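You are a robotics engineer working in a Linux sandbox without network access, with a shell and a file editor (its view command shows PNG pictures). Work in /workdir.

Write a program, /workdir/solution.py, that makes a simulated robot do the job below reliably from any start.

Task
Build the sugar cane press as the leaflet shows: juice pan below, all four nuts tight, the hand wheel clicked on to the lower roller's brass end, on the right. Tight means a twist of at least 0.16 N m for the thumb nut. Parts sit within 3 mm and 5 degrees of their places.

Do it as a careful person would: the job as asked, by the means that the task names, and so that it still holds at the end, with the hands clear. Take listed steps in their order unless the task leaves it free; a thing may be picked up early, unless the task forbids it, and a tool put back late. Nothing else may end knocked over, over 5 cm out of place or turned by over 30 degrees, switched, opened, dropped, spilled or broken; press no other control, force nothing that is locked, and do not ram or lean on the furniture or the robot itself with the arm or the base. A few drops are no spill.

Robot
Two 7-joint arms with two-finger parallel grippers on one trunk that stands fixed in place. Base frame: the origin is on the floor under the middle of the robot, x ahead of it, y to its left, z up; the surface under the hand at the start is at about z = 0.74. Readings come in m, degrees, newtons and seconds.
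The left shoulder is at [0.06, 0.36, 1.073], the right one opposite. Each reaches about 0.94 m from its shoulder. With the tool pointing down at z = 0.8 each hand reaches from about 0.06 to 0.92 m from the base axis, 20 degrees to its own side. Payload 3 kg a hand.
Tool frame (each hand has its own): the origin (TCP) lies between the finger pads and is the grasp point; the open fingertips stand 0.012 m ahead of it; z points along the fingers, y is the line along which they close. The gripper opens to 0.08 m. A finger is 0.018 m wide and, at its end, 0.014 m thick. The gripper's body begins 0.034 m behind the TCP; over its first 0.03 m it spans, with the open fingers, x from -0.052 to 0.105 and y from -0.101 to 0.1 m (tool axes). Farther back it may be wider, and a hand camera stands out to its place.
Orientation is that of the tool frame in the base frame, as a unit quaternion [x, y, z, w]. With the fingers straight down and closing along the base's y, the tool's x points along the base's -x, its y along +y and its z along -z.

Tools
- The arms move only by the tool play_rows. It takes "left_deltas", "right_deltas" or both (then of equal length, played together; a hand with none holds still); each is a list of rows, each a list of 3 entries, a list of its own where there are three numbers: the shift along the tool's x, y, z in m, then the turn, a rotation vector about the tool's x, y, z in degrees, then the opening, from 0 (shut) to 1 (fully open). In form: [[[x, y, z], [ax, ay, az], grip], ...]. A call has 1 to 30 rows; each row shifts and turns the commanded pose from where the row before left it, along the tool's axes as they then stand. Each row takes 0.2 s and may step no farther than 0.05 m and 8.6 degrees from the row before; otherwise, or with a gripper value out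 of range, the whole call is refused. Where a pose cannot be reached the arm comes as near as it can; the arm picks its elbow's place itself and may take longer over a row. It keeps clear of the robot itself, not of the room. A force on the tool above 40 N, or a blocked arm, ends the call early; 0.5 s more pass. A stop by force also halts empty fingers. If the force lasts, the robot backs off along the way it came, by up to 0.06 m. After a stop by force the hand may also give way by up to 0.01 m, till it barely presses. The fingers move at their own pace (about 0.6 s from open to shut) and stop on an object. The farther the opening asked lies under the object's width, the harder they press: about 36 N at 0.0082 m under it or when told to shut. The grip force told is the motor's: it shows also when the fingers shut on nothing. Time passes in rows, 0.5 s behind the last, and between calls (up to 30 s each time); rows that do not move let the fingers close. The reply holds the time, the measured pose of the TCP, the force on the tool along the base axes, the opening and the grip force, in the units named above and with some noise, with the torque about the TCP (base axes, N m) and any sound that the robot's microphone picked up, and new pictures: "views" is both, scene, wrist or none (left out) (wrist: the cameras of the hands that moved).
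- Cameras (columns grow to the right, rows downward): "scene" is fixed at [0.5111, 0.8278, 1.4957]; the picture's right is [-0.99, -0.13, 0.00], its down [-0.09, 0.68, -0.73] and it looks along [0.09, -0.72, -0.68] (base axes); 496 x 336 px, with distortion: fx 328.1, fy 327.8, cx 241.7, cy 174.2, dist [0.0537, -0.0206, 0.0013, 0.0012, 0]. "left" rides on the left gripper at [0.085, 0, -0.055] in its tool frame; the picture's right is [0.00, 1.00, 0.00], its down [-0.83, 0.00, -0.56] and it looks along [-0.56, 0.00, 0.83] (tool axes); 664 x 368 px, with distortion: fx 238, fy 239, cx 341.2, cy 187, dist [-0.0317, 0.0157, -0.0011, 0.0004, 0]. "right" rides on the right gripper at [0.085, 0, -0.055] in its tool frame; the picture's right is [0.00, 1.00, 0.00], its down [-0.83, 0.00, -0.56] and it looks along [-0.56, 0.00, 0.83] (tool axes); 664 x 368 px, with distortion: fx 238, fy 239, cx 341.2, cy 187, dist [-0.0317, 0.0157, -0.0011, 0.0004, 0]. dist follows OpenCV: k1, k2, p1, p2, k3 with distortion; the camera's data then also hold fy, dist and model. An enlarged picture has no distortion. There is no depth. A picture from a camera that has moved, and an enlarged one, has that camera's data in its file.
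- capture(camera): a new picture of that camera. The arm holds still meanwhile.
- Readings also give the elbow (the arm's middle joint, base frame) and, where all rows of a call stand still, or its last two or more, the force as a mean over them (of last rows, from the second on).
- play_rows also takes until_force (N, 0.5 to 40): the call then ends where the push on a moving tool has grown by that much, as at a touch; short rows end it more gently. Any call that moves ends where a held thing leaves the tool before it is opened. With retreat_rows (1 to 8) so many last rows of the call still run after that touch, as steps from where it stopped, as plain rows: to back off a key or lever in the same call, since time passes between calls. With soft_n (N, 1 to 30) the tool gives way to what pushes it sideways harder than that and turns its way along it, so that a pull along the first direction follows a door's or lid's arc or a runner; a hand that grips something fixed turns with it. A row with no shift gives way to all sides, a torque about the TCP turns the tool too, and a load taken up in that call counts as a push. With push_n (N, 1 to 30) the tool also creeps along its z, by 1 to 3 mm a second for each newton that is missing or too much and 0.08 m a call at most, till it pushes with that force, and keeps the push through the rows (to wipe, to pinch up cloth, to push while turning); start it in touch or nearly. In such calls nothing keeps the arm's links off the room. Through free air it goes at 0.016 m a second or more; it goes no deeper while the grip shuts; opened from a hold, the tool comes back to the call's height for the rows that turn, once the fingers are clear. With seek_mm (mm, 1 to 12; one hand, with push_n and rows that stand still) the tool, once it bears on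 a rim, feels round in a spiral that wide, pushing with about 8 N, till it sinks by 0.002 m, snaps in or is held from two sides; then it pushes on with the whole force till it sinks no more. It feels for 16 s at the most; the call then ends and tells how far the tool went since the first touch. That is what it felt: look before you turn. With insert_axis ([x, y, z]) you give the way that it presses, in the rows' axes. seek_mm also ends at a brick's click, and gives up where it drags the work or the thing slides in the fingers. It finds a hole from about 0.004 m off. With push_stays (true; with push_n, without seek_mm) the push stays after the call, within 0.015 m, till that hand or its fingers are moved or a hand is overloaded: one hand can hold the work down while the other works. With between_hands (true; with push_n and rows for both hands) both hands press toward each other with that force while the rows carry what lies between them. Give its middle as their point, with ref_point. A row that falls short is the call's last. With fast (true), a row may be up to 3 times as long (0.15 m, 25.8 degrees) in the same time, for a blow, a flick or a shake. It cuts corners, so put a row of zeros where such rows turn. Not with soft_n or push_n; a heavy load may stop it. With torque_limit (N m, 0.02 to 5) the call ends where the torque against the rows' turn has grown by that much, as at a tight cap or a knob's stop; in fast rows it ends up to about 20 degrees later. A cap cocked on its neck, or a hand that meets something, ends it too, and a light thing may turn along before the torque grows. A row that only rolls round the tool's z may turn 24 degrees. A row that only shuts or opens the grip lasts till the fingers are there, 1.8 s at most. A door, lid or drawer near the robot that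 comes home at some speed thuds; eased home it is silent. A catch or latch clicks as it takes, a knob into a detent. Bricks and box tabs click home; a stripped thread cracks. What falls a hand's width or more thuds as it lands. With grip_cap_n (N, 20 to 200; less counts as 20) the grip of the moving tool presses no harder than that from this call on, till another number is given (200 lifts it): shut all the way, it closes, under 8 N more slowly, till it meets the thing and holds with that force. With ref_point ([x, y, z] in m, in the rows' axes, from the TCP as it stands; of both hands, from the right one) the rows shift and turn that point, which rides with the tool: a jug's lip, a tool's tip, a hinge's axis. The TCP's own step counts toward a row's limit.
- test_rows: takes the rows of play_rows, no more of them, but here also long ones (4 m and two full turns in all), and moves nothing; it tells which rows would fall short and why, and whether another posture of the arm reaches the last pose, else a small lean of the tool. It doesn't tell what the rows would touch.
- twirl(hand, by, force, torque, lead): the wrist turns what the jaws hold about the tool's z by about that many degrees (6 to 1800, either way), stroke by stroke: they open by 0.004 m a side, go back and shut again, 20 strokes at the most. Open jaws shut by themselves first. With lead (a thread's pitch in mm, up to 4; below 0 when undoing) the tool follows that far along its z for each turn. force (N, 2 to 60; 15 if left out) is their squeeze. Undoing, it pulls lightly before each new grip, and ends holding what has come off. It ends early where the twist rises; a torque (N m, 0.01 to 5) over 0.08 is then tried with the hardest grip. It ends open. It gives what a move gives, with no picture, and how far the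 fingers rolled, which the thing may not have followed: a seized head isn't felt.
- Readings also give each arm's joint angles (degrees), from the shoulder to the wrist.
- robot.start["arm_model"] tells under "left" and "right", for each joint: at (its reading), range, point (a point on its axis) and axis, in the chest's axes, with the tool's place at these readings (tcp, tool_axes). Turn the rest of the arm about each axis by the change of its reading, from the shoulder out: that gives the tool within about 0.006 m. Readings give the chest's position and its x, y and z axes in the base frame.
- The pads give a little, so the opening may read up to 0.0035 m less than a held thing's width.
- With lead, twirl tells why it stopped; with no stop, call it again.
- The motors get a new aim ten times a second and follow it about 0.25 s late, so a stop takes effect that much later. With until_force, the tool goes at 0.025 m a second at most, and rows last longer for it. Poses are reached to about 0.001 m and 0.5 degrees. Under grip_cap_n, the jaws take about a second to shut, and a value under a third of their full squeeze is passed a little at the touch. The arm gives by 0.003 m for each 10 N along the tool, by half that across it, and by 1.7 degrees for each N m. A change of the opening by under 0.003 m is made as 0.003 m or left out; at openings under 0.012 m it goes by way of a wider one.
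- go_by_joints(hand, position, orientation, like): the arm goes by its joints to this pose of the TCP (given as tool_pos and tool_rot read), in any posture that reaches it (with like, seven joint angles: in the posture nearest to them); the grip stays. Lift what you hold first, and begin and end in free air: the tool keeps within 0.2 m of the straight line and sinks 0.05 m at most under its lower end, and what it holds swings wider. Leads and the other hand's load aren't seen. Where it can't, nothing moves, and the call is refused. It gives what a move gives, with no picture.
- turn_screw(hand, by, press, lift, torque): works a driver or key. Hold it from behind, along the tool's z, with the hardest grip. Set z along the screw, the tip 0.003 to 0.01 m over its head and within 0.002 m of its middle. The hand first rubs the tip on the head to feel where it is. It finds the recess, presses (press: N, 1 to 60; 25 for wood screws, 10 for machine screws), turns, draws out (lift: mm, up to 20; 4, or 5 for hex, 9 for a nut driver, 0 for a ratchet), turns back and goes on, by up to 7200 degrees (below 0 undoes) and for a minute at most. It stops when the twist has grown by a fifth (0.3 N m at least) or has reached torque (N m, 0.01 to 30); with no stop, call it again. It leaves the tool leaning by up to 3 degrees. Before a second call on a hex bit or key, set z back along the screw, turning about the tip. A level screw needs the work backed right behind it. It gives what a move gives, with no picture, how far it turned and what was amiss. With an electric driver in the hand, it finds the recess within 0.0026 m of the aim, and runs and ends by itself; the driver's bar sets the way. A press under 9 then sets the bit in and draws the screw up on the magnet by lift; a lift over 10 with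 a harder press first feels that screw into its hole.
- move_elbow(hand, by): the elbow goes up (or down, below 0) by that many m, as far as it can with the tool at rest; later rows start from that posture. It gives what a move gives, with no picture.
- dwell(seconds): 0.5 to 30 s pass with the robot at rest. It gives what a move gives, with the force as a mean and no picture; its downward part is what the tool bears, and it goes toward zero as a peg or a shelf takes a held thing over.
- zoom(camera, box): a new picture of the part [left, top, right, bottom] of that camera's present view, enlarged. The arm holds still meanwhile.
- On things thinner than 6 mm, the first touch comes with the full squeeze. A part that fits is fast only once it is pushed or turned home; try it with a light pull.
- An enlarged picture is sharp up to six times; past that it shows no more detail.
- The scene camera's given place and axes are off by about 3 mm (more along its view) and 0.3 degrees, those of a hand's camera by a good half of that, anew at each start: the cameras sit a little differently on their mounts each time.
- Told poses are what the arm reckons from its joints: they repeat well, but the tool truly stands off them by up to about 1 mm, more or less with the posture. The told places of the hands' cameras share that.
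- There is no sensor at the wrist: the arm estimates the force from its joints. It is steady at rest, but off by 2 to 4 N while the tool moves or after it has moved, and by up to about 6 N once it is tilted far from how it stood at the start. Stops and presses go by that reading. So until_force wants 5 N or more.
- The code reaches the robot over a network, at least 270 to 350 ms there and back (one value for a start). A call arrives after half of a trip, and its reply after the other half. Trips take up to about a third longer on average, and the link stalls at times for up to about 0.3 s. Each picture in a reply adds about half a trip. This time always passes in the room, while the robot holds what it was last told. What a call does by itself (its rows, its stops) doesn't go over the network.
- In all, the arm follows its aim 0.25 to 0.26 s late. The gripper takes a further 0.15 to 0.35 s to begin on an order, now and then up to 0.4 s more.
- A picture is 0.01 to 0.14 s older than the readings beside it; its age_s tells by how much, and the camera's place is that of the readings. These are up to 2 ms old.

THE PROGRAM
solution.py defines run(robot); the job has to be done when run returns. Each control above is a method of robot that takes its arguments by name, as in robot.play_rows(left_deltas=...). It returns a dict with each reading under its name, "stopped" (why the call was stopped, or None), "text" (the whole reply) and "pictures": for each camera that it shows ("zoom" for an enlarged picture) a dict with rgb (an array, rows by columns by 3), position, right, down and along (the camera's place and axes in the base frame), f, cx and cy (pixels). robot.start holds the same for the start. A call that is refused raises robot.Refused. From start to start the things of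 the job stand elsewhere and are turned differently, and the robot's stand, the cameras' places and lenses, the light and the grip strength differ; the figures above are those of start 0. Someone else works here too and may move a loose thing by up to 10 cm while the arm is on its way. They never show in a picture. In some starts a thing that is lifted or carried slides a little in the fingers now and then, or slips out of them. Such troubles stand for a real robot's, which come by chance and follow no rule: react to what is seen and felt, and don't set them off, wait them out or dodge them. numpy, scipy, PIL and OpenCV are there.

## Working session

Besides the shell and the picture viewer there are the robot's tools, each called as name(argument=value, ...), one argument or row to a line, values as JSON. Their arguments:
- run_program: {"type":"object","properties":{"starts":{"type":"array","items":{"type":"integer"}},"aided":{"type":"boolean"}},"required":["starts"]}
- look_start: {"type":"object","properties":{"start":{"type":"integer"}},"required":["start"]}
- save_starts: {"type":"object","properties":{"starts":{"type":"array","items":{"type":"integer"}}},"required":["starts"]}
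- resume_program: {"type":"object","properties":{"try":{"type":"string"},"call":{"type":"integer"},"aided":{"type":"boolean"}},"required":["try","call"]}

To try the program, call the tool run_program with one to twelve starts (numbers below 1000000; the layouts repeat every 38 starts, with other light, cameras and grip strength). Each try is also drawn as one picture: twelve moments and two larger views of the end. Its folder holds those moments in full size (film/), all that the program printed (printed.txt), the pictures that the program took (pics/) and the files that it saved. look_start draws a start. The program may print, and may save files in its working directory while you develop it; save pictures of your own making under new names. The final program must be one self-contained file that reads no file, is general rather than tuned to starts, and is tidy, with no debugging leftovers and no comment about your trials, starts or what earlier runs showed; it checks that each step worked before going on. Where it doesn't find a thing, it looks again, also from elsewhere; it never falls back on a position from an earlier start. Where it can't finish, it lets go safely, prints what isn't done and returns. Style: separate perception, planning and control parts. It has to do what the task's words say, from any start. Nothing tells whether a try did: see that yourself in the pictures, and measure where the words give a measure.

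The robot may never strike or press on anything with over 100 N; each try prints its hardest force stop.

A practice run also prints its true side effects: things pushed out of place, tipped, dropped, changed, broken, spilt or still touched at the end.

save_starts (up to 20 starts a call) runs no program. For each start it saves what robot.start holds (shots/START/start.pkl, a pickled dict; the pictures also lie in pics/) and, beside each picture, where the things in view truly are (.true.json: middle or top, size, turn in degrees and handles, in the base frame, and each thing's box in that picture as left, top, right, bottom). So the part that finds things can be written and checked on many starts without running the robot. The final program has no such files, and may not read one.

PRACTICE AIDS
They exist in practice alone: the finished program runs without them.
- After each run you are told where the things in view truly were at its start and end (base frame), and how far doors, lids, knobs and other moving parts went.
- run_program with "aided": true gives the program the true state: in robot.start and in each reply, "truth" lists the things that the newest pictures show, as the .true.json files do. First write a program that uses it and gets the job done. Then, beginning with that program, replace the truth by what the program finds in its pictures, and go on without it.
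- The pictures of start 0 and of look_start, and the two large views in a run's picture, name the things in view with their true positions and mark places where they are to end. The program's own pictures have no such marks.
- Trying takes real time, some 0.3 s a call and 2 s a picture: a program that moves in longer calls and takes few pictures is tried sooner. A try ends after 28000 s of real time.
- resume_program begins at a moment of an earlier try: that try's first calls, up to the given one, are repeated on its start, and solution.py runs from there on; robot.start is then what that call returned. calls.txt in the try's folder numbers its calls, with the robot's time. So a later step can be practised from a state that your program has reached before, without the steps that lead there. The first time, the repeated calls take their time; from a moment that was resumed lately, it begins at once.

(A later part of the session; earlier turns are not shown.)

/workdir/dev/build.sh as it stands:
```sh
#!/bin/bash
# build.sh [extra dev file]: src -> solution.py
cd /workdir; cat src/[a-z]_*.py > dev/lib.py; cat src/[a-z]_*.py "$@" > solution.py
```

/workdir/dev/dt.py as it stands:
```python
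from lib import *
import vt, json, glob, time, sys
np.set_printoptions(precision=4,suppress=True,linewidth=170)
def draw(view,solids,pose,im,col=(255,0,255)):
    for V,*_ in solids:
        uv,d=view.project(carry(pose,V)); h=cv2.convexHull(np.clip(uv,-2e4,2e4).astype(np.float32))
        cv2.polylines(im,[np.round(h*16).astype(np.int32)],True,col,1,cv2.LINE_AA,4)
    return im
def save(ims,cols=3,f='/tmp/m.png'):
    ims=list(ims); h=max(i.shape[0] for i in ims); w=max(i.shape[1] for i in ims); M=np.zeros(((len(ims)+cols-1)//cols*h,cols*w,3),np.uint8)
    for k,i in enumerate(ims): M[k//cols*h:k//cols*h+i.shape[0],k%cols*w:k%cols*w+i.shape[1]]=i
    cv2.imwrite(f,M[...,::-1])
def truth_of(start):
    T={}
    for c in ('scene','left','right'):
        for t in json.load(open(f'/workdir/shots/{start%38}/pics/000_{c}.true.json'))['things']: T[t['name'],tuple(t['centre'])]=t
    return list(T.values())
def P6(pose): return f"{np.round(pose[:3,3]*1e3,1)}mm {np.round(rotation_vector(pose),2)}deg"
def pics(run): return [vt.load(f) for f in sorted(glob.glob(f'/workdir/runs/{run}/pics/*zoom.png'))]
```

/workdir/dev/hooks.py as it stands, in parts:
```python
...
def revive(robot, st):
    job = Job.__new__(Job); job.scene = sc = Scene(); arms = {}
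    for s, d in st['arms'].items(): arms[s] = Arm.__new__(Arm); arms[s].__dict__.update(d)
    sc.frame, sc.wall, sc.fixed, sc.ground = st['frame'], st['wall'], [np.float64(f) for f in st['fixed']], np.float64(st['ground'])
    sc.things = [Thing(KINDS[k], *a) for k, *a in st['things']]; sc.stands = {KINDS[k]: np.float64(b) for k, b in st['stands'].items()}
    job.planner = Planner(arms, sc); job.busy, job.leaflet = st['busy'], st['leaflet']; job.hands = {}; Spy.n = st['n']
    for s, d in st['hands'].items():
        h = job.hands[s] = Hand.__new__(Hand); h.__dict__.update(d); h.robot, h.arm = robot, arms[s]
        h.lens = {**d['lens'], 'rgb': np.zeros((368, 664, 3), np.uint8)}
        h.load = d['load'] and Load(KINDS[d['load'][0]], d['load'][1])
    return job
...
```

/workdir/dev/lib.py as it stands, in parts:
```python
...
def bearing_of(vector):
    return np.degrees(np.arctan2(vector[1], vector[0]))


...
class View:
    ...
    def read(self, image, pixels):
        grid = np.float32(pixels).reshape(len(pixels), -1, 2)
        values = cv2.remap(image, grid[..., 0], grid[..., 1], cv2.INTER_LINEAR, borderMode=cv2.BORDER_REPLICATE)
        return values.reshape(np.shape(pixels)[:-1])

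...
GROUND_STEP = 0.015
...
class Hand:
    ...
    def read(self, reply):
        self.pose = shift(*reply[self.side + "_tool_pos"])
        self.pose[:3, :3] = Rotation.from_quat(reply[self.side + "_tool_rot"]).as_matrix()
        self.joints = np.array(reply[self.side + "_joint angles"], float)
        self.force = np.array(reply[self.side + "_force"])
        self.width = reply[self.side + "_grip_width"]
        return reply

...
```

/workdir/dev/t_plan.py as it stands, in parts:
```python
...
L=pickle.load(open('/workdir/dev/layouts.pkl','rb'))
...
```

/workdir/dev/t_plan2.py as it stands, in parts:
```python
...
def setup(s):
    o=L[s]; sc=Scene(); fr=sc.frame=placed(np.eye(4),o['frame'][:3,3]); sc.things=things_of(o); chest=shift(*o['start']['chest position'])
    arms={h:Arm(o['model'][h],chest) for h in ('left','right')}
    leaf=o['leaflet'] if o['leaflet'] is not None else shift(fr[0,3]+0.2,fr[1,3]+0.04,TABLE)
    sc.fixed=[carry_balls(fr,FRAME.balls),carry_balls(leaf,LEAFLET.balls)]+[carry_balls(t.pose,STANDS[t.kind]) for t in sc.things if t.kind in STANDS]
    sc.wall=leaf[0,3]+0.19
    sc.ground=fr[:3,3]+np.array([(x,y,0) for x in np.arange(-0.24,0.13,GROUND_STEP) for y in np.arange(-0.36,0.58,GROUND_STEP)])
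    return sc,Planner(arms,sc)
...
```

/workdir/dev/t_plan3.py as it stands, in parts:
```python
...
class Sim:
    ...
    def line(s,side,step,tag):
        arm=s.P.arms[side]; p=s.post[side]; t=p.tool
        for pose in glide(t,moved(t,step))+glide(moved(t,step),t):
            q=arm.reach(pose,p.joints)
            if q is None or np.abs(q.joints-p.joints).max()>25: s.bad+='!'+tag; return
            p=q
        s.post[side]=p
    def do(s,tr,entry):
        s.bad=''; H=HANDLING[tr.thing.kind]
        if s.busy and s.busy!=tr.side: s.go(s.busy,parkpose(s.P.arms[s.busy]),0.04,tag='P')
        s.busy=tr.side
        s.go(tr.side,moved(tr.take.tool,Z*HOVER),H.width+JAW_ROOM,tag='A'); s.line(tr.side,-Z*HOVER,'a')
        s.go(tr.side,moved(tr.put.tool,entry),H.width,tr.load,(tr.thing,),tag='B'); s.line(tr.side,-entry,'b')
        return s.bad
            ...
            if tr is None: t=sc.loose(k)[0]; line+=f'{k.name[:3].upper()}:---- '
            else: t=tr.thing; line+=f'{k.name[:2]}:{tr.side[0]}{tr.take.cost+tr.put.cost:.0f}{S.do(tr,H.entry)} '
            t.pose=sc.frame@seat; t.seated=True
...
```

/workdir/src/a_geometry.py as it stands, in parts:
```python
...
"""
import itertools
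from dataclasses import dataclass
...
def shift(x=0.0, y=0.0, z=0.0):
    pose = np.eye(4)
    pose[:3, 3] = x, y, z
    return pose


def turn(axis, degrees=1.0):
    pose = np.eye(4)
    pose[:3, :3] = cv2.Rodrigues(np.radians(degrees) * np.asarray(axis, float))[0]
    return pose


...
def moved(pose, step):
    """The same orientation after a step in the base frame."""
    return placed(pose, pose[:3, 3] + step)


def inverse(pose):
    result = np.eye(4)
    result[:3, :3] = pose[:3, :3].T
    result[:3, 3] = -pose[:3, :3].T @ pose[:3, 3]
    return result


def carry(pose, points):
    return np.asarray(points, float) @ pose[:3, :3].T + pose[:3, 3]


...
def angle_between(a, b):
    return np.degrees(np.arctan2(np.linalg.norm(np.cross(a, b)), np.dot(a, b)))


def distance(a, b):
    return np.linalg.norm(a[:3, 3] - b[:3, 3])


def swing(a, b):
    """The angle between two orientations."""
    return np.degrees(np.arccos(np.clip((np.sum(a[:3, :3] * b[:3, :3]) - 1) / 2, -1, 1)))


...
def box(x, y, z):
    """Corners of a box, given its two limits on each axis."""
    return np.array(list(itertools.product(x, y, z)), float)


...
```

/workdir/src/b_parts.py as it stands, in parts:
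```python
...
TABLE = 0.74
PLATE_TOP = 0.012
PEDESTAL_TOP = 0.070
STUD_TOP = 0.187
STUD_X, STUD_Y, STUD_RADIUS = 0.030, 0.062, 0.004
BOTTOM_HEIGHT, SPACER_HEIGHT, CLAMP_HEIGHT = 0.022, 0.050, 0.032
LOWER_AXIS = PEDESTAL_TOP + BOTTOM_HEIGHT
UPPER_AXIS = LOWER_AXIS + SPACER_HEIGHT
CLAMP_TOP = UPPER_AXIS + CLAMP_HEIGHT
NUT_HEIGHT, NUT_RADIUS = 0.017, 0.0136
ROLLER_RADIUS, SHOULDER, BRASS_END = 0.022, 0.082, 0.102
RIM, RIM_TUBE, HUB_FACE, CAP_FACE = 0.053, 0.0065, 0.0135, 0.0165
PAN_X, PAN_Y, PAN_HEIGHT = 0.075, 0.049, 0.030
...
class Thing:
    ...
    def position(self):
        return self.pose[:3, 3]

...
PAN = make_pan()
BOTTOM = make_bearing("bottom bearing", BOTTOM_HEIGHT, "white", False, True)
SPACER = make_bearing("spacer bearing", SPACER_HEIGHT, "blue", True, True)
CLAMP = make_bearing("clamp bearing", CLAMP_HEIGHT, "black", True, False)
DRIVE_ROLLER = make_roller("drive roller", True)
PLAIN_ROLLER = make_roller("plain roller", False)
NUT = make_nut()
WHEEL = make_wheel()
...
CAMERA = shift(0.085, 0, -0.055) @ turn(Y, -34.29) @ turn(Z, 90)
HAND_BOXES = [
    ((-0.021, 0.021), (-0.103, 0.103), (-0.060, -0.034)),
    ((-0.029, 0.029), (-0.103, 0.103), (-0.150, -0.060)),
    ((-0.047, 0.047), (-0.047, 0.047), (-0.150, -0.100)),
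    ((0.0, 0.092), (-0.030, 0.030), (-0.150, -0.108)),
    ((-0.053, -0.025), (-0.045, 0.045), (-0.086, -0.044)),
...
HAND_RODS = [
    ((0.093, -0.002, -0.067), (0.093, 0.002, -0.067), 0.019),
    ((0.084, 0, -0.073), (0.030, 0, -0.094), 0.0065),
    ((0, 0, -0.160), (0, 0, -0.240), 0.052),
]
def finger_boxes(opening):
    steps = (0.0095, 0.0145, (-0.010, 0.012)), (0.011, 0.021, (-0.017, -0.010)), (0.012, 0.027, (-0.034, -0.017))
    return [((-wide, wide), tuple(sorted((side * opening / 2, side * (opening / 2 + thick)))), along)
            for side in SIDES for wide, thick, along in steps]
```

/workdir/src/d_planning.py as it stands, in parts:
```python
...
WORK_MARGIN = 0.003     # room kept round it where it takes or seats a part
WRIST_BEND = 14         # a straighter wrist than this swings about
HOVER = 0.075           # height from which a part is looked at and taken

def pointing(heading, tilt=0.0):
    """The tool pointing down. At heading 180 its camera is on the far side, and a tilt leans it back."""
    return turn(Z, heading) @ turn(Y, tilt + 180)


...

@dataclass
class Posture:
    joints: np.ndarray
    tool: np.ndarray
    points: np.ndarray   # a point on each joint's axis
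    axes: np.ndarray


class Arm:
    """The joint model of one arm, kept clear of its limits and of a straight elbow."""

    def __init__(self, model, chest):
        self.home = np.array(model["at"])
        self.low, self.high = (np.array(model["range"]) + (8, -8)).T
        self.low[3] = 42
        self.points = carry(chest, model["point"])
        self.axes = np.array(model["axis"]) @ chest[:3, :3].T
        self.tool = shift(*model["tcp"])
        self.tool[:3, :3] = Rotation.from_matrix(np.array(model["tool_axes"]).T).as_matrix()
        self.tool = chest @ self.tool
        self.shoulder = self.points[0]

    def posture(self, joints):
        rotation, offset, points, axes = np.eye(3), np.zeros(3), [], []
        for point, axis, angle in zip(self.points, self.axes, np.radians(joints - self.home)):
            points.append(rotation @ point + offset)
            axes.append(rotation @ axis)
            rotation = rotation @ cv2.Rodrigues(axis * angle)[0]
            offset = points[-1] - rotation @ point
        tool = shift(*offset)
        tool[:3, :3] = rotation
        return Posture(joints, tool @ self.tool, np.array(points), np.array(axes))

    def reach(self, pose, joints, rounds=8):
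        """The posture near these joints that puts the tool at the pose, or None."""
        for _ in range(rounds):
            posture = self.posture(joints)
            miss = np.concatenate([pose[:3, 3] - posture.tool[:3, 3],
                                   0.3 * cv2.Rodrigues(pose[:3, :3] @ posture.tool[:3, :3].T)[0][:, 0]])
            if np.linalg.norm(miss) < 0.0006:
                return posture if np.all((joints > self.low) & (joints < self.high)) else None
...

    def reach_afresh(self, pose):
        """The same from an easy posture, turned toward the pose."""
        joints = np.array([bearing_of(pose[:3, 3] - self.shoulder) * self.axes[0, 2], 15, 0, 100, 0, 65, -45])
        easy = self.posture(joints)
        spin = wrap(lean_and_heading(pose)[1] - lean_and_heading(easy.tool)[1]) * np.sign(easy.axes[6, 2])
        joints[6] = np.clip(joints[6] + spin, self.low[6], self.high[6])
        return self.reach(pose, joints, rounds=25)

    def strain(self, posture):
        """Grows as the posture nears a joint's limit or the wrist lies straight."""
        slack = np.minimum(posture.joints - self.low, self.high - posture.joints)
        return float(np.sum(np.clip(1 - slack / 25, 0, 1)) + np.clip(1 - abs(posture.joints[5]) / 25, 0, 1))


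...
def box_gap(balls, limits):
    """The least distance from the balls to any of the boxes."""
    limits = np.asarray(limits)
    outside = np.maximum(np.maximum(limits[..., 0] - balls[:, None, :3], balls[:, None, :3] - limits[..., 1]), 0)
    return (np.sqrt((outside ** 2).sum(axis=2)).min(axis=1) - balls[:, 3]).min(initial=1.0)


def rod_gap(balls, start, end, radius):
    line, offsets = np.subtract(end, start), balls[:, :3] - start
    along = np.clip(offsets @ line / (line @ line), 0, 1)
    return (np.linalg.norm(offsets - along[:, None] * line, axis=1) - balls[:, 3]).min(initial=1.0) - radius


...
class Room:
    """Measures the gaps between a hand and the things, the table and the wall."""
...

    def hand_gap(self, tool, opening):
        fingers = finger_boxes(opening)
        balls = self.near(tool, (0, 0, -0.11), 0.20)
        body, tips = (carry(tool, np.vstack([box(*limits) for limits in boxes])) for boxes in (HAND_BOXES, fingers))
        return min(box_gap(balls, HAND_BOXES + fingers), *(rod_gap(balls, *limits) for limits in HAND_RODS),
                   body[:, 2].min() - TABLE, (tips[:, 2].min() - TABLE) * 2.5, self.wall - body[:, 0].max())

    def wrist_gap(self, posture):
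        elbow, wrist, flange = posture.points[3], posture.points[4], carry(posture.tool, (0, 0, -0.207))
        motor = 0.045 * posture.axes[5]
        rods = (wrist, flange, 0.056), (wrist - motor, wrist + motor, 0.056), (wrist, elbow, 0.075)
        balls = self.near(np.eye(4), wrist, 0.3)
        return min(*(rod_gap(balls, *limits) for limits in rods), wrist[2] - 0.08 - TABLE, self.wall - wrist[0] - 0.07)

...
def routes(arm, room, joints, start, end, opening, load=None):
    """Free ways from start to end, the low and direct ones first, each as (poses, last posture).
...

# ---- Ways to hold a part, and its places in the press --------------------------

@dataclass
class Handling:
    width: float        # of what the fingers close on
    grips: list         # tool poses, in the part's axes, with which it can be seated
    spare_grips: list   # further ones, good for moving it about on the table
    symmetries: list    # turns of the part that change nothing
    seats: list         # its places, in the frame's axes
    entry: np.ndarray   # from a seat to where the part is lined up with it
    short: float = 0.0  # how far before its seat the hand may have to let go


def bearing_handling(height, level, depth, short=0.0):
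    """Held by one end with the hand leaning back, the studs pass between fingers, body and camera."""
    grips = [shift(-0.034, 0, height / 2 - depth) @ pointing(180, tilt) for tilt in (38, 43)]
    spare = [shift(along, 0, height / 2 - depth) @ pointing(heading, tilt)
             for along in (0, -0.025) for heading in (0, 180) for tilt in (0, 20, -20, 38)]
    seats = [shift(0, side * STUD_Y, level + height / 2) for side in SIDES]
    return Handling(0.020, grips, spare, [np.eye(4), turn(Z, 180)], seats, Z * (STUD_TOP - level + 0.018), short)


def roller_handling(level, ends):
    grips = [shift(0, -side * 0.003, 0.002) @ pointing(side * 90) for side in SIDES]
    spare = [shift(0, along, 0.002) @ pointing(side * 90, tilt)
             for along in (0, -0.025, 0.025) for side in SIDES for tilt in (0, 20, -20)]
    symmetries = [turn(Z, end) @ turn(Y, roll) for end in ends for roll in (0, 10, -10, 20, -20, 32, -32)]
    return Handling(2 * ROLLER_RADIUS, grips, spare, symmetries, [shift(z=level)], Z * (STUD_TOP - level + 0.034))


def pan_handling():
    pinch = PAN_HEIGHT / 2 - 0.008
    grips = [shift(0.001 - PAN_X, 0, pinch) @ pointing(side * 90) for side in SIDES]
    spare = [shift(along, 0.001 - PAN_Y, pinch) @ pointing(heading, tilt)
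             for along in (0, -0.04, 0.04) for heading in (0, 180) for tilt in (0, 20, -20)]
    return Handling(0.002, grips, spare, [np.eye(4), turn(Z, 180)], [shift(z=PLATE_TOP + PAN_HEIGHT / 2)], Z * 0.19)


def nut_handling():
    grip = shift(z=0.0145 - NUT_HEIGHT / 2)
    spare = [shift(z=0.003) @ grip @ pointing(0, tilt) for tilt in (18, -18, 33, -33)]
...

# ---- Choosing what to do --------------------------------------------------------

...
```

View /tmp/m.png

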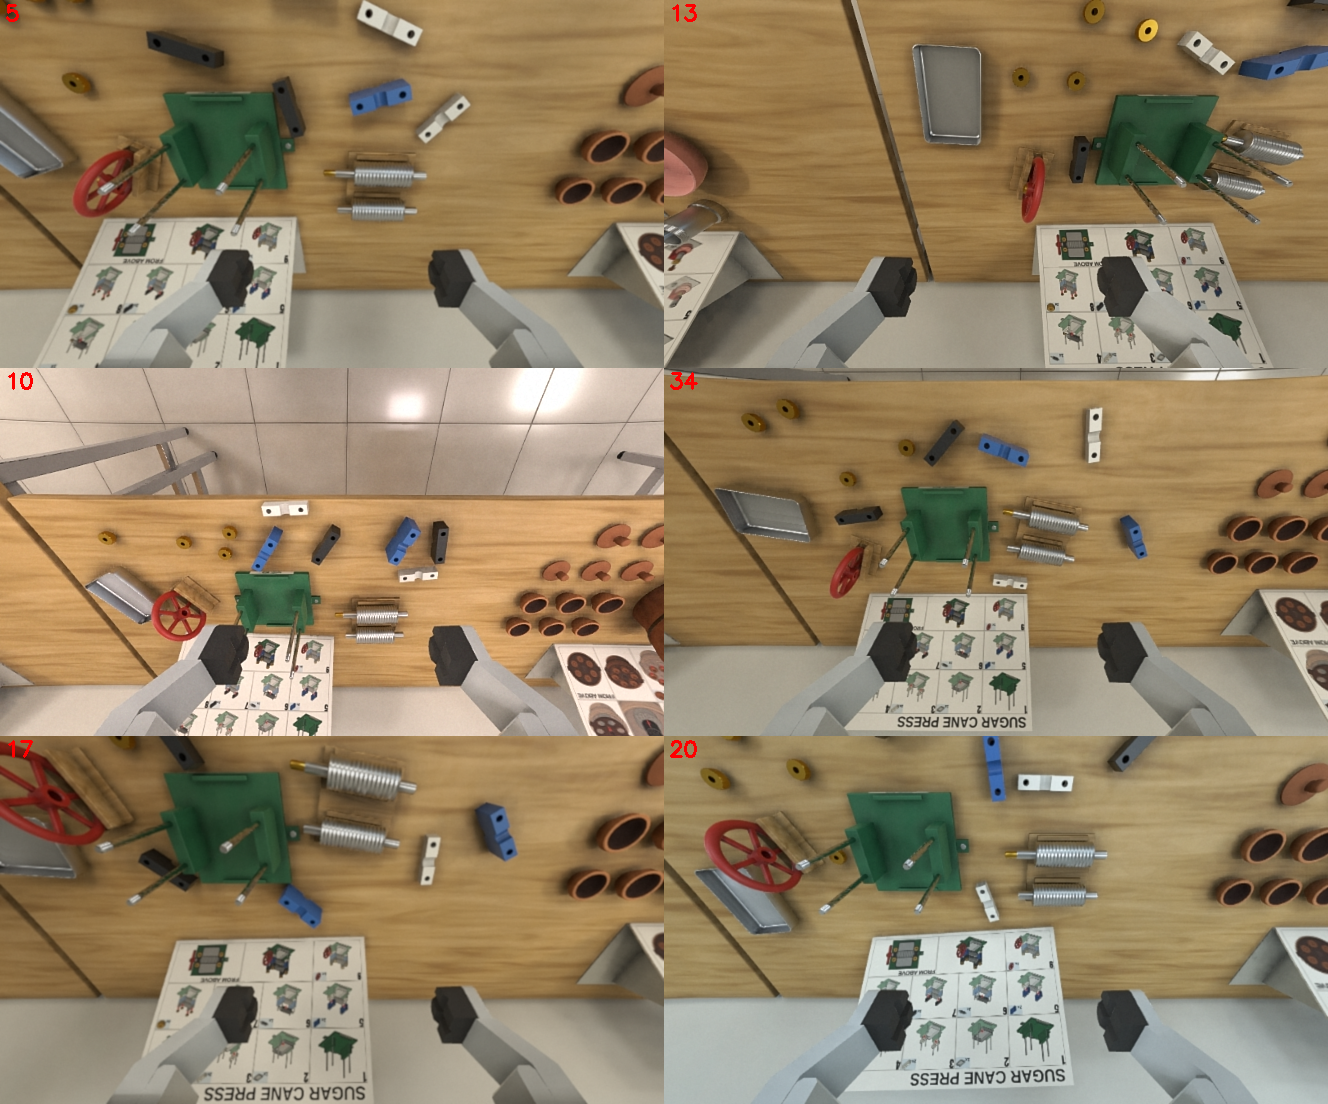

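```bash
cd /workdir; python - <<'E'
p='src/d_planning.py'; s=open(p).read()
a=s.index('# ---- Ways to hold a part'); b=s.index('# ---- Choosing what to do')
s=s[:a]+'''# ---- Ways to hold a part, and its places in the press --------------------------

@dataclass
class Handling:
    width: float         # of what the fingers close on
    grips: list          # (awkwardness, tool pose in the part's axes), the plain ones first
    symmetries: list     # turns of the part that change nothing
    seats: list          # its places, in the frame's axes
    entry: np.ndarray    # from a seat to where the part is lined up with it
    short: float = 0.0   # how far before its seat the hand may let go
    lean: float = 80.0   # how far the tool may lean there

    def __post_init__(self):
        self.grips.sort(key=lambda grip: grip[0])


def both_ways(*sizes):
    return sorted({sign * size for size in sizes for sign in SIDES}, key=abs)


def bearing_handling(height, level, depth, short):
    """Fingers on the long faces. Where the studs keep the hand out, the bearing slides the last bit down them."""
    grips = [(abs(tilt) / 60 + abs(along) * 12, shift(along, 0, height / 2 - depth) @ pointing(180, tilt))
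             for along in both_ways(0, 0.017, 0.034) for tilt in both_ways(0, 12, 25, 40, 55)]
    seats = [shift(0, side * STUD_Y, level + height / 2) for side in SIDES]
    return Handling(0.020, grips, [np.eye(4), turn(Z, 180)], seats, Z * (STUD_TOP - level + 0.018), short)


def roller_handling(level, ends):
    grips = [(abs(tilt) / 30 + along * 40 + height * 100, shift(0, -side * along, height) @ pointing(side * 90, tilt))
             for along in (0.003, 0.02) for height in (0.002, 0.007) for side in SIDES for tilt in both_ways(0, 18)]
    symmetries = [turn(Z, end) @ turn(Y, roll) for end in ends for roll in both_ways(0, 6, 12, 18, 26)]
    return Handling(2 * ROLLER_RADIUS, grips, symmetries, [shift(z=level)], Z * (STUD_TOP - level + 0.034))


def pan_handling():
    """A pinch on an end wall or on a side wall."""
    pinch = PAN_HEIGHT / 2 - 0.008
    grips = [(abs(tilt) / 60 + abs(along) * 10, shift(0.001 - PAN_X, along, pinch) @ pointing(side * 90, tilt))
             for side in SIDES for along in both_ways(0, 0.024) for tilt in both_ways(0, 15, 30)]
    grips += [(0.5 + abs(tilt) / 60, shift(along, side * (PAN_Y - 0.001), pinch) @ pointing(180, tilt))
              for side in SIDES for along in both_ways(0, 0.058) for tilt in both_ways(0, 20, 40)]
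    return Handling(0.002, grips, [np.eye(4), turn(Z, 180)], [shift(z=PLATE_TOP + PAN_HEIGHT / 2)], Z * 0.19)


def nut_handling():
    grips = [(abs(tilt) / 3, shift(z=0.0145 + min(abs(tilt), 10) * 0.0004 - NUT_HEIGHT / 2) @ pointing(0, tilt))
             for tilt in both_ways(0, 5, 10, 22, 35, 50)]
    seats = [shift(end * STUD_X, side * STUD_Y, CLAMP_TOP + NUT_HEIGHT / 2) for end in SIDES[::-1] for side in SIDES]
    return Handling(2 * NUT_RADIUS, grips, [turn(Z, angle) for angle in range(0, 360, 15)],
                    seats, Z * (STUD_TOP - CLAMP_TOP + 0.022), lean=11)


def wheel_handling():
    grips = [(0, shift(z=RIM + 0.004) @ pointing(heading)) for heading in (180, 0)]
    return Handling(2 * RIM_TUBE, grips, [turn(Y, angle) for angle in range(-80, 50, 10)],
                    [shift(0, -SHOULDER - HUB_FACE, LOWER_AXIS)], -Y * 0.032, short=0.004)


HANDLING = {
    PAN: pan_handling(),
    BOTTOM: bearing_handling(BOTTOM_HEIGHT, PEDESTAL_TOP, 0.0045, 0.064),
    DRIVE_ROLLER: roller_handling(LOWER_AXIS, (0,)),
    SPACER: bearing_handling(SPACER_HEIGHT, LOWER_AXIS, 0.006, 0.020),
    PLAIN_ROLLER: roller_handling(UPPER_AXIS, (0, 180)),
    CLAMP: bearing_handling(CLAMP_HEIGHT, UPPER_AXIS, 0.004, 0.012),
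    NUT: nut_handling(),
    WHEEL: wheel_handling(),
}
JAW_ROOM, RELEASE_ROOM = 0.012, 0.006


'''+s[b:]
a=s.index('@dataclass\nclass Stance')
s=s[:a]+'''@dataclass
class Stance:
    """A hand on a part, with a measure of how awkward that is."""
    side: str
    cost: float
    part: np.ndarray
    tool: np.ndarray
    short: float     # how far before that pose the hand has to stop
    outer: Posture   # the arm's posture before it goes in


@dataclass
class Transfer:
    thing: Thing
    take: Stance
    put: Stance
    cost: float

    @property
    def side(self):
        return self.take.side

    @property
    def load(self):
        return Load(self.thing.kind, inverse(self.take.tool) @ self.take.part)


def way_in(room, tool, opening, entry, most_short):
    """How far before its pose the hand must stop on its way in (or None), and the least gap till there."""
    length = np.linalg.norm(entry)
    near = np.arange(0, most_short + 0.001, 0.004)
    gap, short = 1.0, None
    for left in np.concatenate([np.linspace(near[-1], length, 5)[1:], near[::-1]]):
        here = room.hand_gap(moved(tool, entry * left / length), opening)
        if here < WORK_MARGIN:
            break
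        gap, short = min(gap, here), left if left <= near[-1] else None
    return short, gap


class Planner:
    """Chooses the hand, the grip and, where a part can't go straight to its seat, a detour."""

    def __init__(self, arms, scene):
        self.arms, self.scene = arms, scene
        self.failed = []   # (side, tool pose) of takes that went wrong

    def stances(self, room, parts, grip, opening, entry, most_short=0.0, most_lean=80.0):
        """The workable ways to have a grip on a part at any of some poses, the easiest first."""
        found = []
        for part in parts:
            tool = part @ grip
            lean = angle_between(-Z, tool[:3, 2])
            arms = {side: arm for side, arm in self.arms.items() if lean < most_lean and arm.may_reach(tool)}
            short, gap = way_in(room, tool, opening, entry, most_short) if arms else (None, 0.0)
            for side, arm in arms.items() if short is not None else ():
                inner = arm.reach_afresh(moved(tool, entry * short / np.linalg.norm(entry)))
                outer = inner and arm.reach(moved(tool, entry), inner.joints, rounds=15)
                if outer and min(room.wrist_gap(inner), room.wrist_gap(outer)) > 0.006:
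                    cost = max(arm.strain(inner), arm.strain(outer)) + lean / 60 + 0.005 / gap + short * 20
                    cost += sum(2.0 for other, pose in self.failed
                                if other == side and distance(pose, tool) < 0.01 and swing(pose, tool) < 10)
                    found.append(Stance(side, cost, part, tool, short, outer))
        return sorted(found, key=lambda stance: stance.cost)

    def table_stances(self, room, kind, pose, grip):
        handling = HANDLING[kind]
        return self.stances(room, [pose @ symmetry for symmetry in handling.symmetries], grip,
                            handling.width + JAW_ROOM, Z * HOVER)

    def seat_stances(self, room, kind, seat, grip):
        handling = HANDLING[kind]
        return self.stances(room, [self.scene.frame @ seat @ symmetry for symmetry in handling.symmetries], grip,
                            handling.width + RELEASE_ROOM, handling.entry, handling.short, handling.lean)

    def best_transfer(self, thing, puts_for, busy_side=None, to_beat=np.inf):
        """The easiest way to take a part and bring it to one of the stances that a grip allows, or None."""
        room, handling, best = self.scene.room(thing), HANDLING[thing.kind], None
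        for awkwardness, grip in handling.grips:
            if 2 * awkwardness + GOOD_ENOUGH > to_beat:
                break
            puts = puts_for(room, grip)
            takes = self.table_stances(room, thing.kind, thing.pose, grip) if puts else []
            options = [Transfer(thing, take, put, awkwardness + take.cost + put.cost + 0.3 * (take.side != busy_side)
                                + abs(take.outer.joints[6] - put.outer.joints[6]) / 300)
                       for take in takes for put in puts if take.side == put.side]
            for option in sorted(options, key=lambda option: option.cost)[:3]:
                start, end = option.take.outer, option.put.outer
                if option.cost < to_beat and next(routes(self.arms[option.side], room, start.joints, start.tool, end.tool,
                                                         handling.width, option.load), None):
                    best, to_beat = option, option.cost
        return best

    def seating(self, kind, seat, busy_side=None):
        """A transfer that takes one of the loose parts of a kind straight to the seat, or None."""
        best = None
        for thing in self.scene.loose(kind):
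            best = self.best_transfer(thing, lambda room, grip: self.seat_stances(room, kind, seat, grip),
                                      busy_side, best.cost if best else np.inf) or best
        return best

    def free_spots(self, thing):
        """Poses on bare table, well clear of all else; those near the part and within both arms' reach come first."""
        kind, ground = thing.kind, self.scene.ground
        radius = np.linalg.norm(kind.balls[:, :2], axis=1).max()
        around = cKDTree(ground).query_ball_point(ground, radius, return_length=True)
        points = ground[around > 0.9 * np.pi * (radius / GROUND_STEP) ** 2]
        others = np.vstack([self.scene.room(thing).balls[:, :2], thing.position[:2]])
        clearance = cKDTree(others).query(points[:, :2])[0] - radius
        farthest = np.max([np.linalg.norm((points - arm.shoulder)[:, :2], axis=1) for arm in self.arms.values()], axis=0)
        merit = (np.minimum(clearance, 0.07) - 0.05 * np.linalg.norm(points - thing.position, axis=1)
                 - 0.2 * np.clip(farthest - 0.74, 0, 0.2))
        merit[(clearance < 0.012) | (np.linalg.norm(points - self.scene.frame[:3, 3], axis=1) < 0.15 + radius)] = -np.inf
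        for _ in range(10):
            if not len(points) or merit.max() == -np.inf:
                return
            point = points[np.argmax(merit)]
            merit[np.linalg.norm(points - point, axis=1) < 0.06] = -np.inf
            yield [shift(*point) @ turn(Z, heading) @ kind.rests[-1] for heading in ((0, 60, -60) if kind.period else (0,))]

    def relays(self, thing):
        """Transfers that take a part to free spots."""
        kind = thing.kind
        room = self.scene.room(thing)
        if kind is WHEEL or not any(self.table_stances(room, kind, thing.pose, grip) for _, grip in HANDLING[kind].grips):
            return
        for poses in self.free_spots(thing):
            transfer = self.best_transfer(thing, lambda room, grip: [
                stance for pose in poses for stance in self.table_stances(room, kind, pose, grip)])
            if transfer:
                yield transfer

    def blockers(self, kind, seat):
        """The loose parts that stand in the way of seating a part of this kind, fewest first."""
        loose, handling, groups = self.scene.loose(), HANDLING[kind], []
        bare = self.scene.room(*loose)
        rooms = {other: Room(other.balls(), bare.wall) for other in loose}
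        for thing, (_, grip) in itertools.product(self.scene.loose(kind), handling.grips):
            for stance in self.table_stances(bare, kind, thing.pose, grip):
                groups.append([other for other in loose if other is not thing
                               and rooms[other].hand_gap(stance.tool, handling.width + JAW_ROOM) < WORK_MARGIN])
        return list(dict.fromkeys(thing for group in sorted(groups, key=len) for thing in group))

    def detour(self, kind, seat):
        """A transfer that makes seating possible: the part itself goes to a free spot, or what is in its way."""
        blockers, fallback = self.blockers(kind, seat), None
        for thing in self.scene.loose(kind) + blockers[:3]:
            pose = thing.pose
            for transfer in itertools.islice(self.relays(thing), 4):
                thing.pose = transfer.put.part
                helps = self.seating(kind, seat)
                thing.pose = pose
                if helps:
                    return transfer
                if thing in blockers and fallback is None:
                    fallback = transfer
        return fallback
'''
s=s.replace('''HOVER = 0.075 ''','''GOOD_ENOUGH = 1.5       # the cost of a transfer that leaves nothing to wish for
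HOVER = 0.075 ''')
s=s.replace('''    def reach_afresh(self, pose):''','''    def may_reach(self, pose):
        """A quick test of whether the wrist would lie within the arm's length."""
        return np.linalg.norm(carry(pose, (0, 0, -FLANGE)) - self.shoulder) < 0.81

    def reach_afresh(self, pose):''')
s=s.replace('(0, 0, -0.207))','(0, 0, -FLANGE))')
a=s.index('    def hand_gap('); b=s.index('    def wrist_gap(')
s=s[:a]+'''    def hand_gap(self, tool, opening):
        """The least gap round the hand; gaps over 0.03 are not told apart."""
        boxes, body, tips = hand_shape(opening)
        balls = self.near(tool, (0, 0, -0.11), 0.20)
        balls = balls[(balls[:, 2] < 0.045) & (np.abs(balls[:, 0] - 0.03) < 0.115) & (np.abs(balls[:, 1]) < 0.135)]
        body, tips = carry(tool, body), carry(tool, tips)
        gap = min(0.03, body[:, 2].min() - TABLE, (tips[:, 2].min() - TABLE) * 2.5, self.wall - body[:, 0].max())
        return min(gap, box_gap(balls, boxes), *(rod_gap(balls, *limits) for limits in HAND_RODS)) if len(balls) else gap

'''+s[b:]
s=s.replace('''@dataclass
class Load:''','''@functools.lru_cache(maxsize=64)
def hand_shape(opening):
    """The boxes round the hand, and the corners of those round its body and round its fingers."""
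    fingers = finger_boxes(opening)
    body, tips = (np.vstack([box(*limits) for limits in boxes]) for boxes in (HAND_BOXES, fingers))
    camera = np.vstack([box(*((at - radius, at + radius) for at in end)) for *ends, radius in HAND_RODS[:1] for end in ends])
    return np.array(HAND_BOXES + fingers), np.vstack([body, camera]), tips


@dataclass
class Load:''')
open(p,'w').write(s)
p='src/a_geometry.py'; s=open(p).read(); s=s.replace('import itertools','import functools\nimport itertools'); open(p,'w').write(s)
p='src/b_parts.py'; s=open(p).read(); s=s.replace('HAND_BOXES = [','FLANGE = 0.207\nHAND_BOXES = [',1); open(p,'w').write(s)
p='dev/t_plan3.py'; s=open(p).read()
s=s.replace("s.line(tr.side,-entry,'b')","s.line(tr.side,-entry*(1-tr.put.short/np.linalg.norm(entry)),'b')")
s=s.replace("{tr.take.cost+tr.put.cost:.0f}{S.do(tr,H.entry)} ","{tr.cost:.0f}/{angle_between(-Z,tr.put.tool[:3,2]):.0f}{\"v%.0f\"%(tr.put.short*1e3) if tr.put.short>0.02 else \"\"}{S.do(tr,H.entry)} ")
open(p,'w').write(s)
E
dev/build.sh; cd dev; cat > all.sh <<'E'
#!/bin/bash
# all.sh script [layouts]
export OMP_NUM_THREADS=1; s=$1; shift; l=(${@:-$(seq 0 37)}); a=(); b=(); for i in "${!l[@]}"; do if ((i%2)); then a+=(${l[i]}); else b+=(${l[i]}); fi; done
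(python $s ${a[@]} > /tmp/p0.txt 2>&1 & python $s ${b[@]} > /tmp/p1.txt 2>&1; wait); cat /tmp/p0.txt /tmp/p1.txt
E
chmod +x all.sh; ./all.sh t_plan3.py 0 1 2 3 4 5 | sort -n
```

```text
 0 ju:r2/0 bo:l4/0v60 bo:l6/40 dr:l2/0 sp:l2/0 sp:l2/0 pl:l2/0 cl:l1/0 cl:l2/0 th:r2/0 th:l2/0 th:l2/0 th:r2/0 ha:r4/70  8
 1 ju:r2/0 bo:r3/0v60 bo:l3/0v60 dr:l3/0 sp:l2/0 sp:l3/0 pl:l2/0 cl:r2/0 CLA:---- th:l2/0 th:l2/0 th:l2/0 th:l2/0 ha:l3/60  10
 2 ju:r2/0 bo:l3/0v60 bo:l3/0v60 dr:l2/0 sp:l2/0 sp:l4/12 pl:l2/0 cl:l1/0 cl:l2/0 th:r2/0 th:l2/0 th:l2/0 th:l2/0 HAN:----  9
 3 [cla>r][cla>r][cla>r][cla>r]JUI:---- bo:l5/0v60 bo:l6/40 dr:l2/0 sp:r2/0 SPA:---- pl:l3/0 cl:l2/0 cl:l2/0 th:l2/0 th:l2/0 th:l2/0 th:l2/0 ha:l4/60  50
 4 ju:r2/0 bo:l7/40 [bot>l]bo:l4/0v60 dr:l3/0 sp:l2/0 sp:l2/0 pl:l2/0 cl:r2/0 CLA:---- th:r2/0 th:l2/0 th:l2/0 th:r2/0 ha:l4/60  9
 5 ju:r2/0 [bot>l]bo:l5/40 [spa>l]bo:l3/0v60 dr:l3/6 sp:r2/0 sp:l3/0 PLA:---- cl:r2/0 cl:r3/12 th:r2/0 th:l3/0 th:r2/0 th:r3/0 HAN:----  12
```

```bash
cd /workdir/dev; export OMP_NUM_THREADS=1; cat > t_diag.py <<'E'
from t_plan3 import *
def diag(sc,P,k,seat,n=6):
    H=HANDLING[k]
    for t in sc.loose(k):
        room=sc.room(t); T=[P.table_stances(room,k,t.pose,g) for _,g in H.grips]; S=[P.seat_stances(room,k,seat,g) for _,g in H.grips]
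        print('   ',k.name,'rel',(t.position-sc.frame[:3,3])[:2].round(3),'abs',t.position[:2].round(3),'yaw',round(bearing_of(t.pose[:3,0])),'seat',seat[:2,3],
              'takes',[sum(x.side==s for y in T for x in y) for s in P.arms],'puts',[sum(x.side==s for y in S for x in y) for s in P.arms])
        rooms={'frame':sc.fixed[0],'leaf':sc.fixed[1],**{f'st{i}':b for i,b in enumerate(sc.fixed[2:])},**{u.kind.name[:3]+str(i):u.balls() for i,u in enumerate(sc.things) if u is not t}}
        rooms={a:Room(b,9) for a,b in rooms.items()}; out=[]
        for _,g in H.grips:
            for sy in H.symmetries:
                tool=t.pose@sy@g; ok=[s[0] for s,a in P.arms.items() if a.may_reach(tool) and a.reach_afresh(tool)]
                if not ok: continue
                gs={a:min(r.hand_gap(moved(tool,Z*h),H.width+JAW_ROOM) for h in (0,0.02,0.05,0.075)) for a,r in rooms.items()}
                bad={a:round(v*1e3,1) for a,v in gs.items() if v<0.003}
                out.append((-min(gs.values())+0.01*len(bad),f"        grip {g[:3,3]} lean {angle_between(-Z,tool[:3,2]):.0f} {ok} {bad if len(bad)<6 else ('table',min(bad.values()))}"))
        for _,l in sorted(out)[:n]: print(l)
if __name__=='__main__':
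  for s in map(int,sys.argv[1:]) if sys.argv[1:] else L:
    sc,P=setup(s); busy=None; print(s,sc.frame[:2,3].round(3))
    for k,H in HANDLING.items():
        for seat in H.seats:
            for i in range(3):
                tr=P.seating(k,seat,busy)
                if tr: break
                d=P.detour(k,seat)
                if not d: break
                d.thing.pose=d.put.part
            if tr is None: t=sc.loose(k)[0]; diag(sc,P,k,seat,4 if k is not WHEEL else 0)
            else: t=tr.thing; busy=tr.side
            t.pose=sc.frame@seat; t.seated=True
E
./all.sh t_diag.py 1 3 4 5 | sed 's/np.float64//g' | cut -c1-200; python - <<'E'
from t_plan import *
print([t for t in L[0]['truth'] if t['name'] in('roller rest','wheel holder','leaflet','drive roller','plain roller','hand wheel')])
E
```

```text
3 [0.656 0.091]
    juice pan rel [-0.022 -0.376] abs [ 0.634 -0.285] yaw 37 seat [0. 0.] takes [4, 74] puts [0, 0]
        grip [ 0.    -0.048  0.007] lean 0 ['r'] {}
        grip [ 0.058 -0.048  0.007] lean 0 ['r'] {}
        grip [-0.058  0.048  0.007] lean 0 ['r'] {}
        grip [-0.058 -0.048  0.007] lean 0 ['r'] {}
    spacer bearing rel [-0.102  0.025] abs [0.554 0.116] yaw 84 seat [0.    0.062] takes [0, 0] puts [17, 13]
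        grip [0.034 0.    0.019] lean 0 ['r'] {'jui0': (0.0), 'dri7': (-7.2)}
        grip [-0.034  0.     0.019] lean 0 ['l'] {'jui0': (0.0), 'dri7': (-7.2)}
        grip [-0.017  0.     0.019] lean 0 ['l'] {'jui0': (0.0), 'dri7': (-8.0)}
        grip [-0.034  0.     0.019] lean 12 ['l'] {'jui0': (0.0), 'dri7': (-8.0)}
5 [ 0.757 -0.008]
    plain roller rel [0.123 0.256] abs [0.88  0.248] yaw -2 seat [0. 0.] takes [0, 0] puts [106, 118]
        grip [ 0.    -0.003  0.007] lean 12 ['l'] {'st1': (2.5)}
        grip [ 0.    -0.02   0.007] lean 12 ['l'] {'st1': (2.5)}
        grip [ 0.    -0.02   0.007] lean 12 ['l'] {'st1': (2.5)}
        grip [0.    0.003 0.007] lean 12 ['l'] {'st1': (2.5)}
    hand wheel rel [ 0.039 -0.192] abs [ 0.796 -0.2  ] yaw -29 seat [ 0.     -0.0955] takes [0, 6] puts [3, 0]
1 [0.556 0.089]
    clamp bearing rel [ 0.114 -0.071] abs [0.67  0.018] yaw -122 seat [0.    0.062] takes [0, 0] puts [70, 56]
        grip [-0.017  0.     0.012] lean 12 ['l', 'r'] {'leaf': (2.9)}
        grip [0.017 0.    0.012] lean 12 ['l'] {'leaf': (2.9)}
        grip [0.034 0.    0.012] lean 0 ['l'] {'leaf': (1.0)}
        grip [-0.034  0.     0.012] lean 0 ['l', 'r'] {'leaf': (1.0)}
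4 [0.655 0.092]
    clamp bearing rel [-0.029  0.114] abs [0.626 0.206] yaw 26 seat [0.    0.062] takes [0, 0] puts [65, 39]
        grip [-0.034  0.     0.012] lean 40 ['l'] {'frame': (0.0), 'bot2': (0.0), 'spa3': (0.0)}
        grip [-0.034  0.     0.012] lean 55 ['l'] {'frame': (1.9), 'st1': (0.0), 'jui0': (0.9)}
        grip [-0.034  0.     0.012] lean 25 ['l'] {'frame': (-3.9), 'bot2': (0.0), 'spa3': (0.0)}
        grip [-0.034  0.     0.012] lean 55 ['l', 'r'] {'frame': (0.0), 'jui0': (0.0), 'bot2': (1.1), 'spa3': (1.1)}
[{'name': 'drive roller', 'centre': [0.734, 0.241, 0.77], 'size': [0.044, 0.044, 0.178], 'yaw': 157.0, 'tilt': 90, 'foot_top_z': [0.746, 0.794], 'box': [594, 159, 670, 201]}, {'name': 'plain roller', 'centre': [0.812, 0.221, 0.77], 'size': [0.044, 0.044, 0.152], 'yaw': 157.0, 'tilt': 90, 'foot_top_z': [0.746, 0.794], 'box': [560, 194, 622, 230]}, {'name': 'hand wheel', 'centre': [0.799, -0.146, 0.805], 'size': [0.119, 0.119, 0.031], 'yaw': 105.0, 'tilt': 92, 'foot_top_z': [0.745, 0.865], 'box': [406, 188, 427, 254]}, {'name': 'roller rest', 'centre': [0.774, 0.238, 0.748], 'size': [0.12, 0.136, 0.016], 'yaw': -113.0, 'tilt': 0, 'foot_top_z': [0.74, 0.756], 'box': [548, 149, 658, 210]}, {'name': 'wheel holder', 'centre': [0.798, -0.142, 0.757], 'size': [0.07, 0.1, 0.034], 'yaw': -75.0, 'tilt': 0, 'foot_top_z': [0.74, 0.774], 'box': [389, 175, 428, 228]}]
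```

```bash
cd /workdir/dev; export OMP_NUM_THREADS=1; cat > /tmp/t.py <<'E'
import sys; sys.path.insert(0,'/workdir/dev')
from t_plan3 import *
for s in (0,2,5,18,20,34,10):
    sc,P=setup(s)
    for k,H in HANDLING.items():
        if k is not WHEEL:
            for seat in H.seats: t=sc.loose(k)[0]; t.pose=sc.frame@seat; t.seated=True
    w=sc.loose(WHEEL)[0]; room=sc.room(w); H=HANDLING[WHEEL]; arm=P.arms['right']; print(s,sc.frame[:2,3])
    for gi,(_,g) in enumerate(H.grips):
      for a in (-45,-50,-60,-70):
        tool=sc.frame@H.seats[0]@turn(Y,a)@g; res=[]
        gap=room.hand_gap(moved(tool,-Y*0.004),0.019)
        if gap<0.002 : continue
        for j3 in (-60,-30,0,30,60):
            for j5 in (-70,0,70):
                j=np.array([bearing_of(tool[:3,3]-arm.shoulder)*arm.axes[0,2]-j3*0.7,35,j3,100,j5,25,-45+(0 if gi else 0)],float)
                for j7 in (-150,-45,60):
                    j[6]=j7; p=arm.reach(tool,j.copy(),30)
                    if p: res.append((round(arm.strain(p),2),p.joints.round().astype(int).tolist(),round(room.wrist_gap(p),3)))
        p=arm.reach_afresh(tool)
        print('  ',gi,a,'gap %.4f'%gap,None if p is None else p.joints.round(),sorted(res)[:1],len(res))
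E
python /tmp/t.py | sed 's/np.float64//g'; python -c "
import pickle; L=pickle.load(open('layouts.pkl','rb')); m=L[0]['model']['right']
for k,v in m.items(): print(k,v)"
```

```text
0 [0.7076 0.0427]
   0 -50 gap 0.0027 [ 82.  61. -67. 115. -54. -20. -68.] [(0.0, [-12, 41, 44, 113, -120, 41, -61], (0.121))] 31
   0 -60 gap 0.0035 None [(0.0, [11, 34, 20, 114, -130, 40, -39], (0.121))] 23
   0 -70 gap 0.0035 [  60.   38.  -29.  114. -132.   36.  -11.] [(0.0, [73, 45, -43, 112, -131, 28, -2], (0.118))] 18
   1 -50 gap 0.0027 None [(1.0, [59, 45, -20, 111, 65, -23, -21], (0.119))] 20
   1 -60 gap 0.0035 None [(0.99, [66, 41, -40, 108, -127, 16, -192], (0.11))] 8
   1 -70 gap 0.0035 None [(0.27, [72, 44, -42, 112, -131, 29, -183], (0.118))] 3
2 [0.7069 0.0382]
   0 -50 gap 0.0027 [ 82.  61. -68. 115. -53. -20. -69.] [(0.0, [-13, 41, 44, 113, -120, 41, -61], (0.121))] 31
   0 -60 gap 0.0035 None [(0.0, [11, 33, 20, 115, -130, 40, -38], (0.121))] 17
   0 -70 gap 0.0035 [  59.   38.  -28.  115. -133.   36.  -10.] [(0.03, [73, 45, -43, 113, -132, 28, -1], (0.117))] 18
   1 -50 gap 0.0027 [ 82.  61. -68. 115. -53. -20. 111.] [(1.0, [57, 45, -18, 111, 65, -25, -22], (0.119))] 20
   1 -60 gap 0.0035 None [(0.95, [66, 41, -40, 109, -129, 17, -191], (0.109))] 3
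   1 -70 gap 0.0035 None [(0.27, [72, 44, -42, 113, -132, 29, -182], (0.118))] 3
5 [ 0.7566 -0.0075]
   0 -50 gap 0.0027 [  68.   56.  -56.  115.  -32.  -20. -100.] [(0.0, [-16, 44, 42, 108, -122, 35, -65], (0.121))] 30
   0 -60 gap 0.0035 None [(0.13, [24, 35, -1, 107, -134, 28, -30], (0.117))] 16
   0 -70 gap 0.0035 None [(0.4, [59, 44, -36, 108, -141, 29, 0], (0.117))] 17
   1 -50 gap 0.0027 [ 68.  56. -56. 115. -32. -20.  80.] [(1.0, [47, 45, -16, 110, 52, -23, -17], (0.117))] 20
   1 -60 gap 0.0035 None [(1.11, [58, 45, -39, 102, -140, 13, -182], (0.107))] 3
   1 -70 gap 0.0035 None [(0.42, [65, 48, -43, 107, -142, 26, -174], (0.116))] 3
18 [ 0.7568 -0.0597]
   0 -50 gap 0.0027 [  63.   53.  -53.  120.  -23.  -25. -114.] [(0.0, [-23, 42, 42, 111, -127, 32, -64], (0.121))] 22
   0 -60 gap 0.0035 None [(0.46, [-6, 36, 25, 113, -142, 35, -38], (0.12))] 14
   0 -70 gap 0.0035 None [(0.74, [39, 36, -19, 114, -150, 37, -6], (0.119))] 15
   1 -50 gap 0.0027 [ 63.  53. -53. 120. -23. -25.  66.] [(0.71, [74, 60, -54, 103, 131, 7, -75], (0.113))] 14
   1 -60 gap 0.0035 None [(1.29, [55, 42, -39, 106, -153, 15, -172], (0.104))] 3
   1 -70 gap 0.0035 None [(0.8, [63, 46, -44, 112, -151, 29, -167], (0.114))] 3
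20 [ 0.7063 -0.062 ]
   0 -50 gap 0.0027 None [(0.0, [-26, 36, 45, 121, -130, 34, -56], (0.121))] 15
   0 -60 gap 0.0035 None [(0.51, [-6, 30, 27, 123, -144, 38, -33], (0.118))] 16
   0 -70 gap 0.0035 None [(0.72, [39, 30, -16, 125, -149, 43, -7], (0.119))] 16
   1 -50 gap 0.0027 None [(0.8, [85, 61, -60, 114, 137, 11, -76], (0.112))] 4
   1 -60 gap 0.0035 None [(1.06, [62, 36, -41, 117, -152, 20, -173], (0.104))] 3
   1 -70 gap 0.0035 None [(0.75, [69, 41, -45, 122, -150, 34, -168], (0.115))] 4
34 [ 0.7554 -0.0082]
   0 -50 gap 0.0027 [  69.   56.  -57.  115.  -32.  -20. -100.] [(0.0, [-17, 44, 42, 108, -122, 35, -65], (0.121))] 30
   0 -60 gap 0.0035 None [(0.14, [24, 35, -1, 108, -135, 28, -29], (0.117))] 16
   0 -70 gap 0.0035 None [(0.41, [48, 39, -24, 110, -141, 34, -8], (0.119))] 17
   1 -50 gap 0.0027 [ 69.  56. -57. 115. -32. -20.  80.] [(1.0, [47, 45, -15, 110, 52, -24, -17], (0.117))] 20
   1 -60 gap 0.0035 None [(1.1, [58, 44, -39, 102, -140, 13, -182], (0.107))] 3
   1 -70 gap 0.0035 None [(0.43, [65, 48, -43, 107, -142, 26, -174], (0.116))] 3
10 [0.808  0.1404]
   0 -50 gap 0.0027 [ 56.  58. -36.  85. -38.   5. -98.] [(0.0, [4, 59, 39, 80, -108, 42, -80], (0.121))] 32
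   0 -60 gap 0.0035 [ 70.  70. -57.  86. -43.  -3. -74.] [(0.0, [8, 57, 34, 83, -122, 44, -63], (0.134))] 32
   0 -70 gap 0.0035 [ 79.  87. -75.  87. -40.  -8. -56.] [(0.0, [21, 53, 16, 85, -128, 45, -45], (0.136))] 29
   1 -50 gap 0.0027 [ 56.  58. -36.  85. -38.   5.  82.] [(0.55, [3, 60, 41, 80, -109, 43, 100], (0.121))] 32
   1 -60 gap 0.0035 [ 70.  70. -57.  86. -43.  -3. 106.] [(0.99, [-2, 64, 49, 85, -130, 52, 111], (0.135))] 18
   1 -70 gap 0.0035 None [(1.93, [81, 89, -69, 91, 2, -10, 84], (0.093))] 8
at [5.61, -3.15, 2.8, 121.09, 0.21, 62.04, 8.49]
range [[-164.0, 164.0], [-99.0, 99.0], [-164.0, 164.0], [6.0, 174.0], [-164.0, 164.0], [-33.0, 179.0], [-209.0, 119.0]]
point [[0.06, -0.36, 0.0], [0.06, -0.36, 0.0], [0.0427, -0.3617, 0.3155], [0.1242, -0.3496, 0.3201], [0.4981, -0.2947, 0.213], [0.4981, -0.2947, 0.213], [0.5852, -0.2819, 0.106]]
axis [[0.0, 0.0, 1.0], [-0.0977, 0.9952, 0.0], [-0.0547, -0.0054, 0.9985], [-0.1462, 0.9893, -0.0027], [0.8741, 0.1279, -0.4686], [-0.1445, 0.9895, 0.0006], [0.0003, 0.0006, -1.0]]
slides [False, False, False, False, False, False, False]
tcp [0.5852, -0.2818, 0.006]
tool_axes [[-1.0, 0.0032, -0.0003], [0.0032, 1.0, 0.0006], [0.0003, 0.0006, -1.0]]
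```

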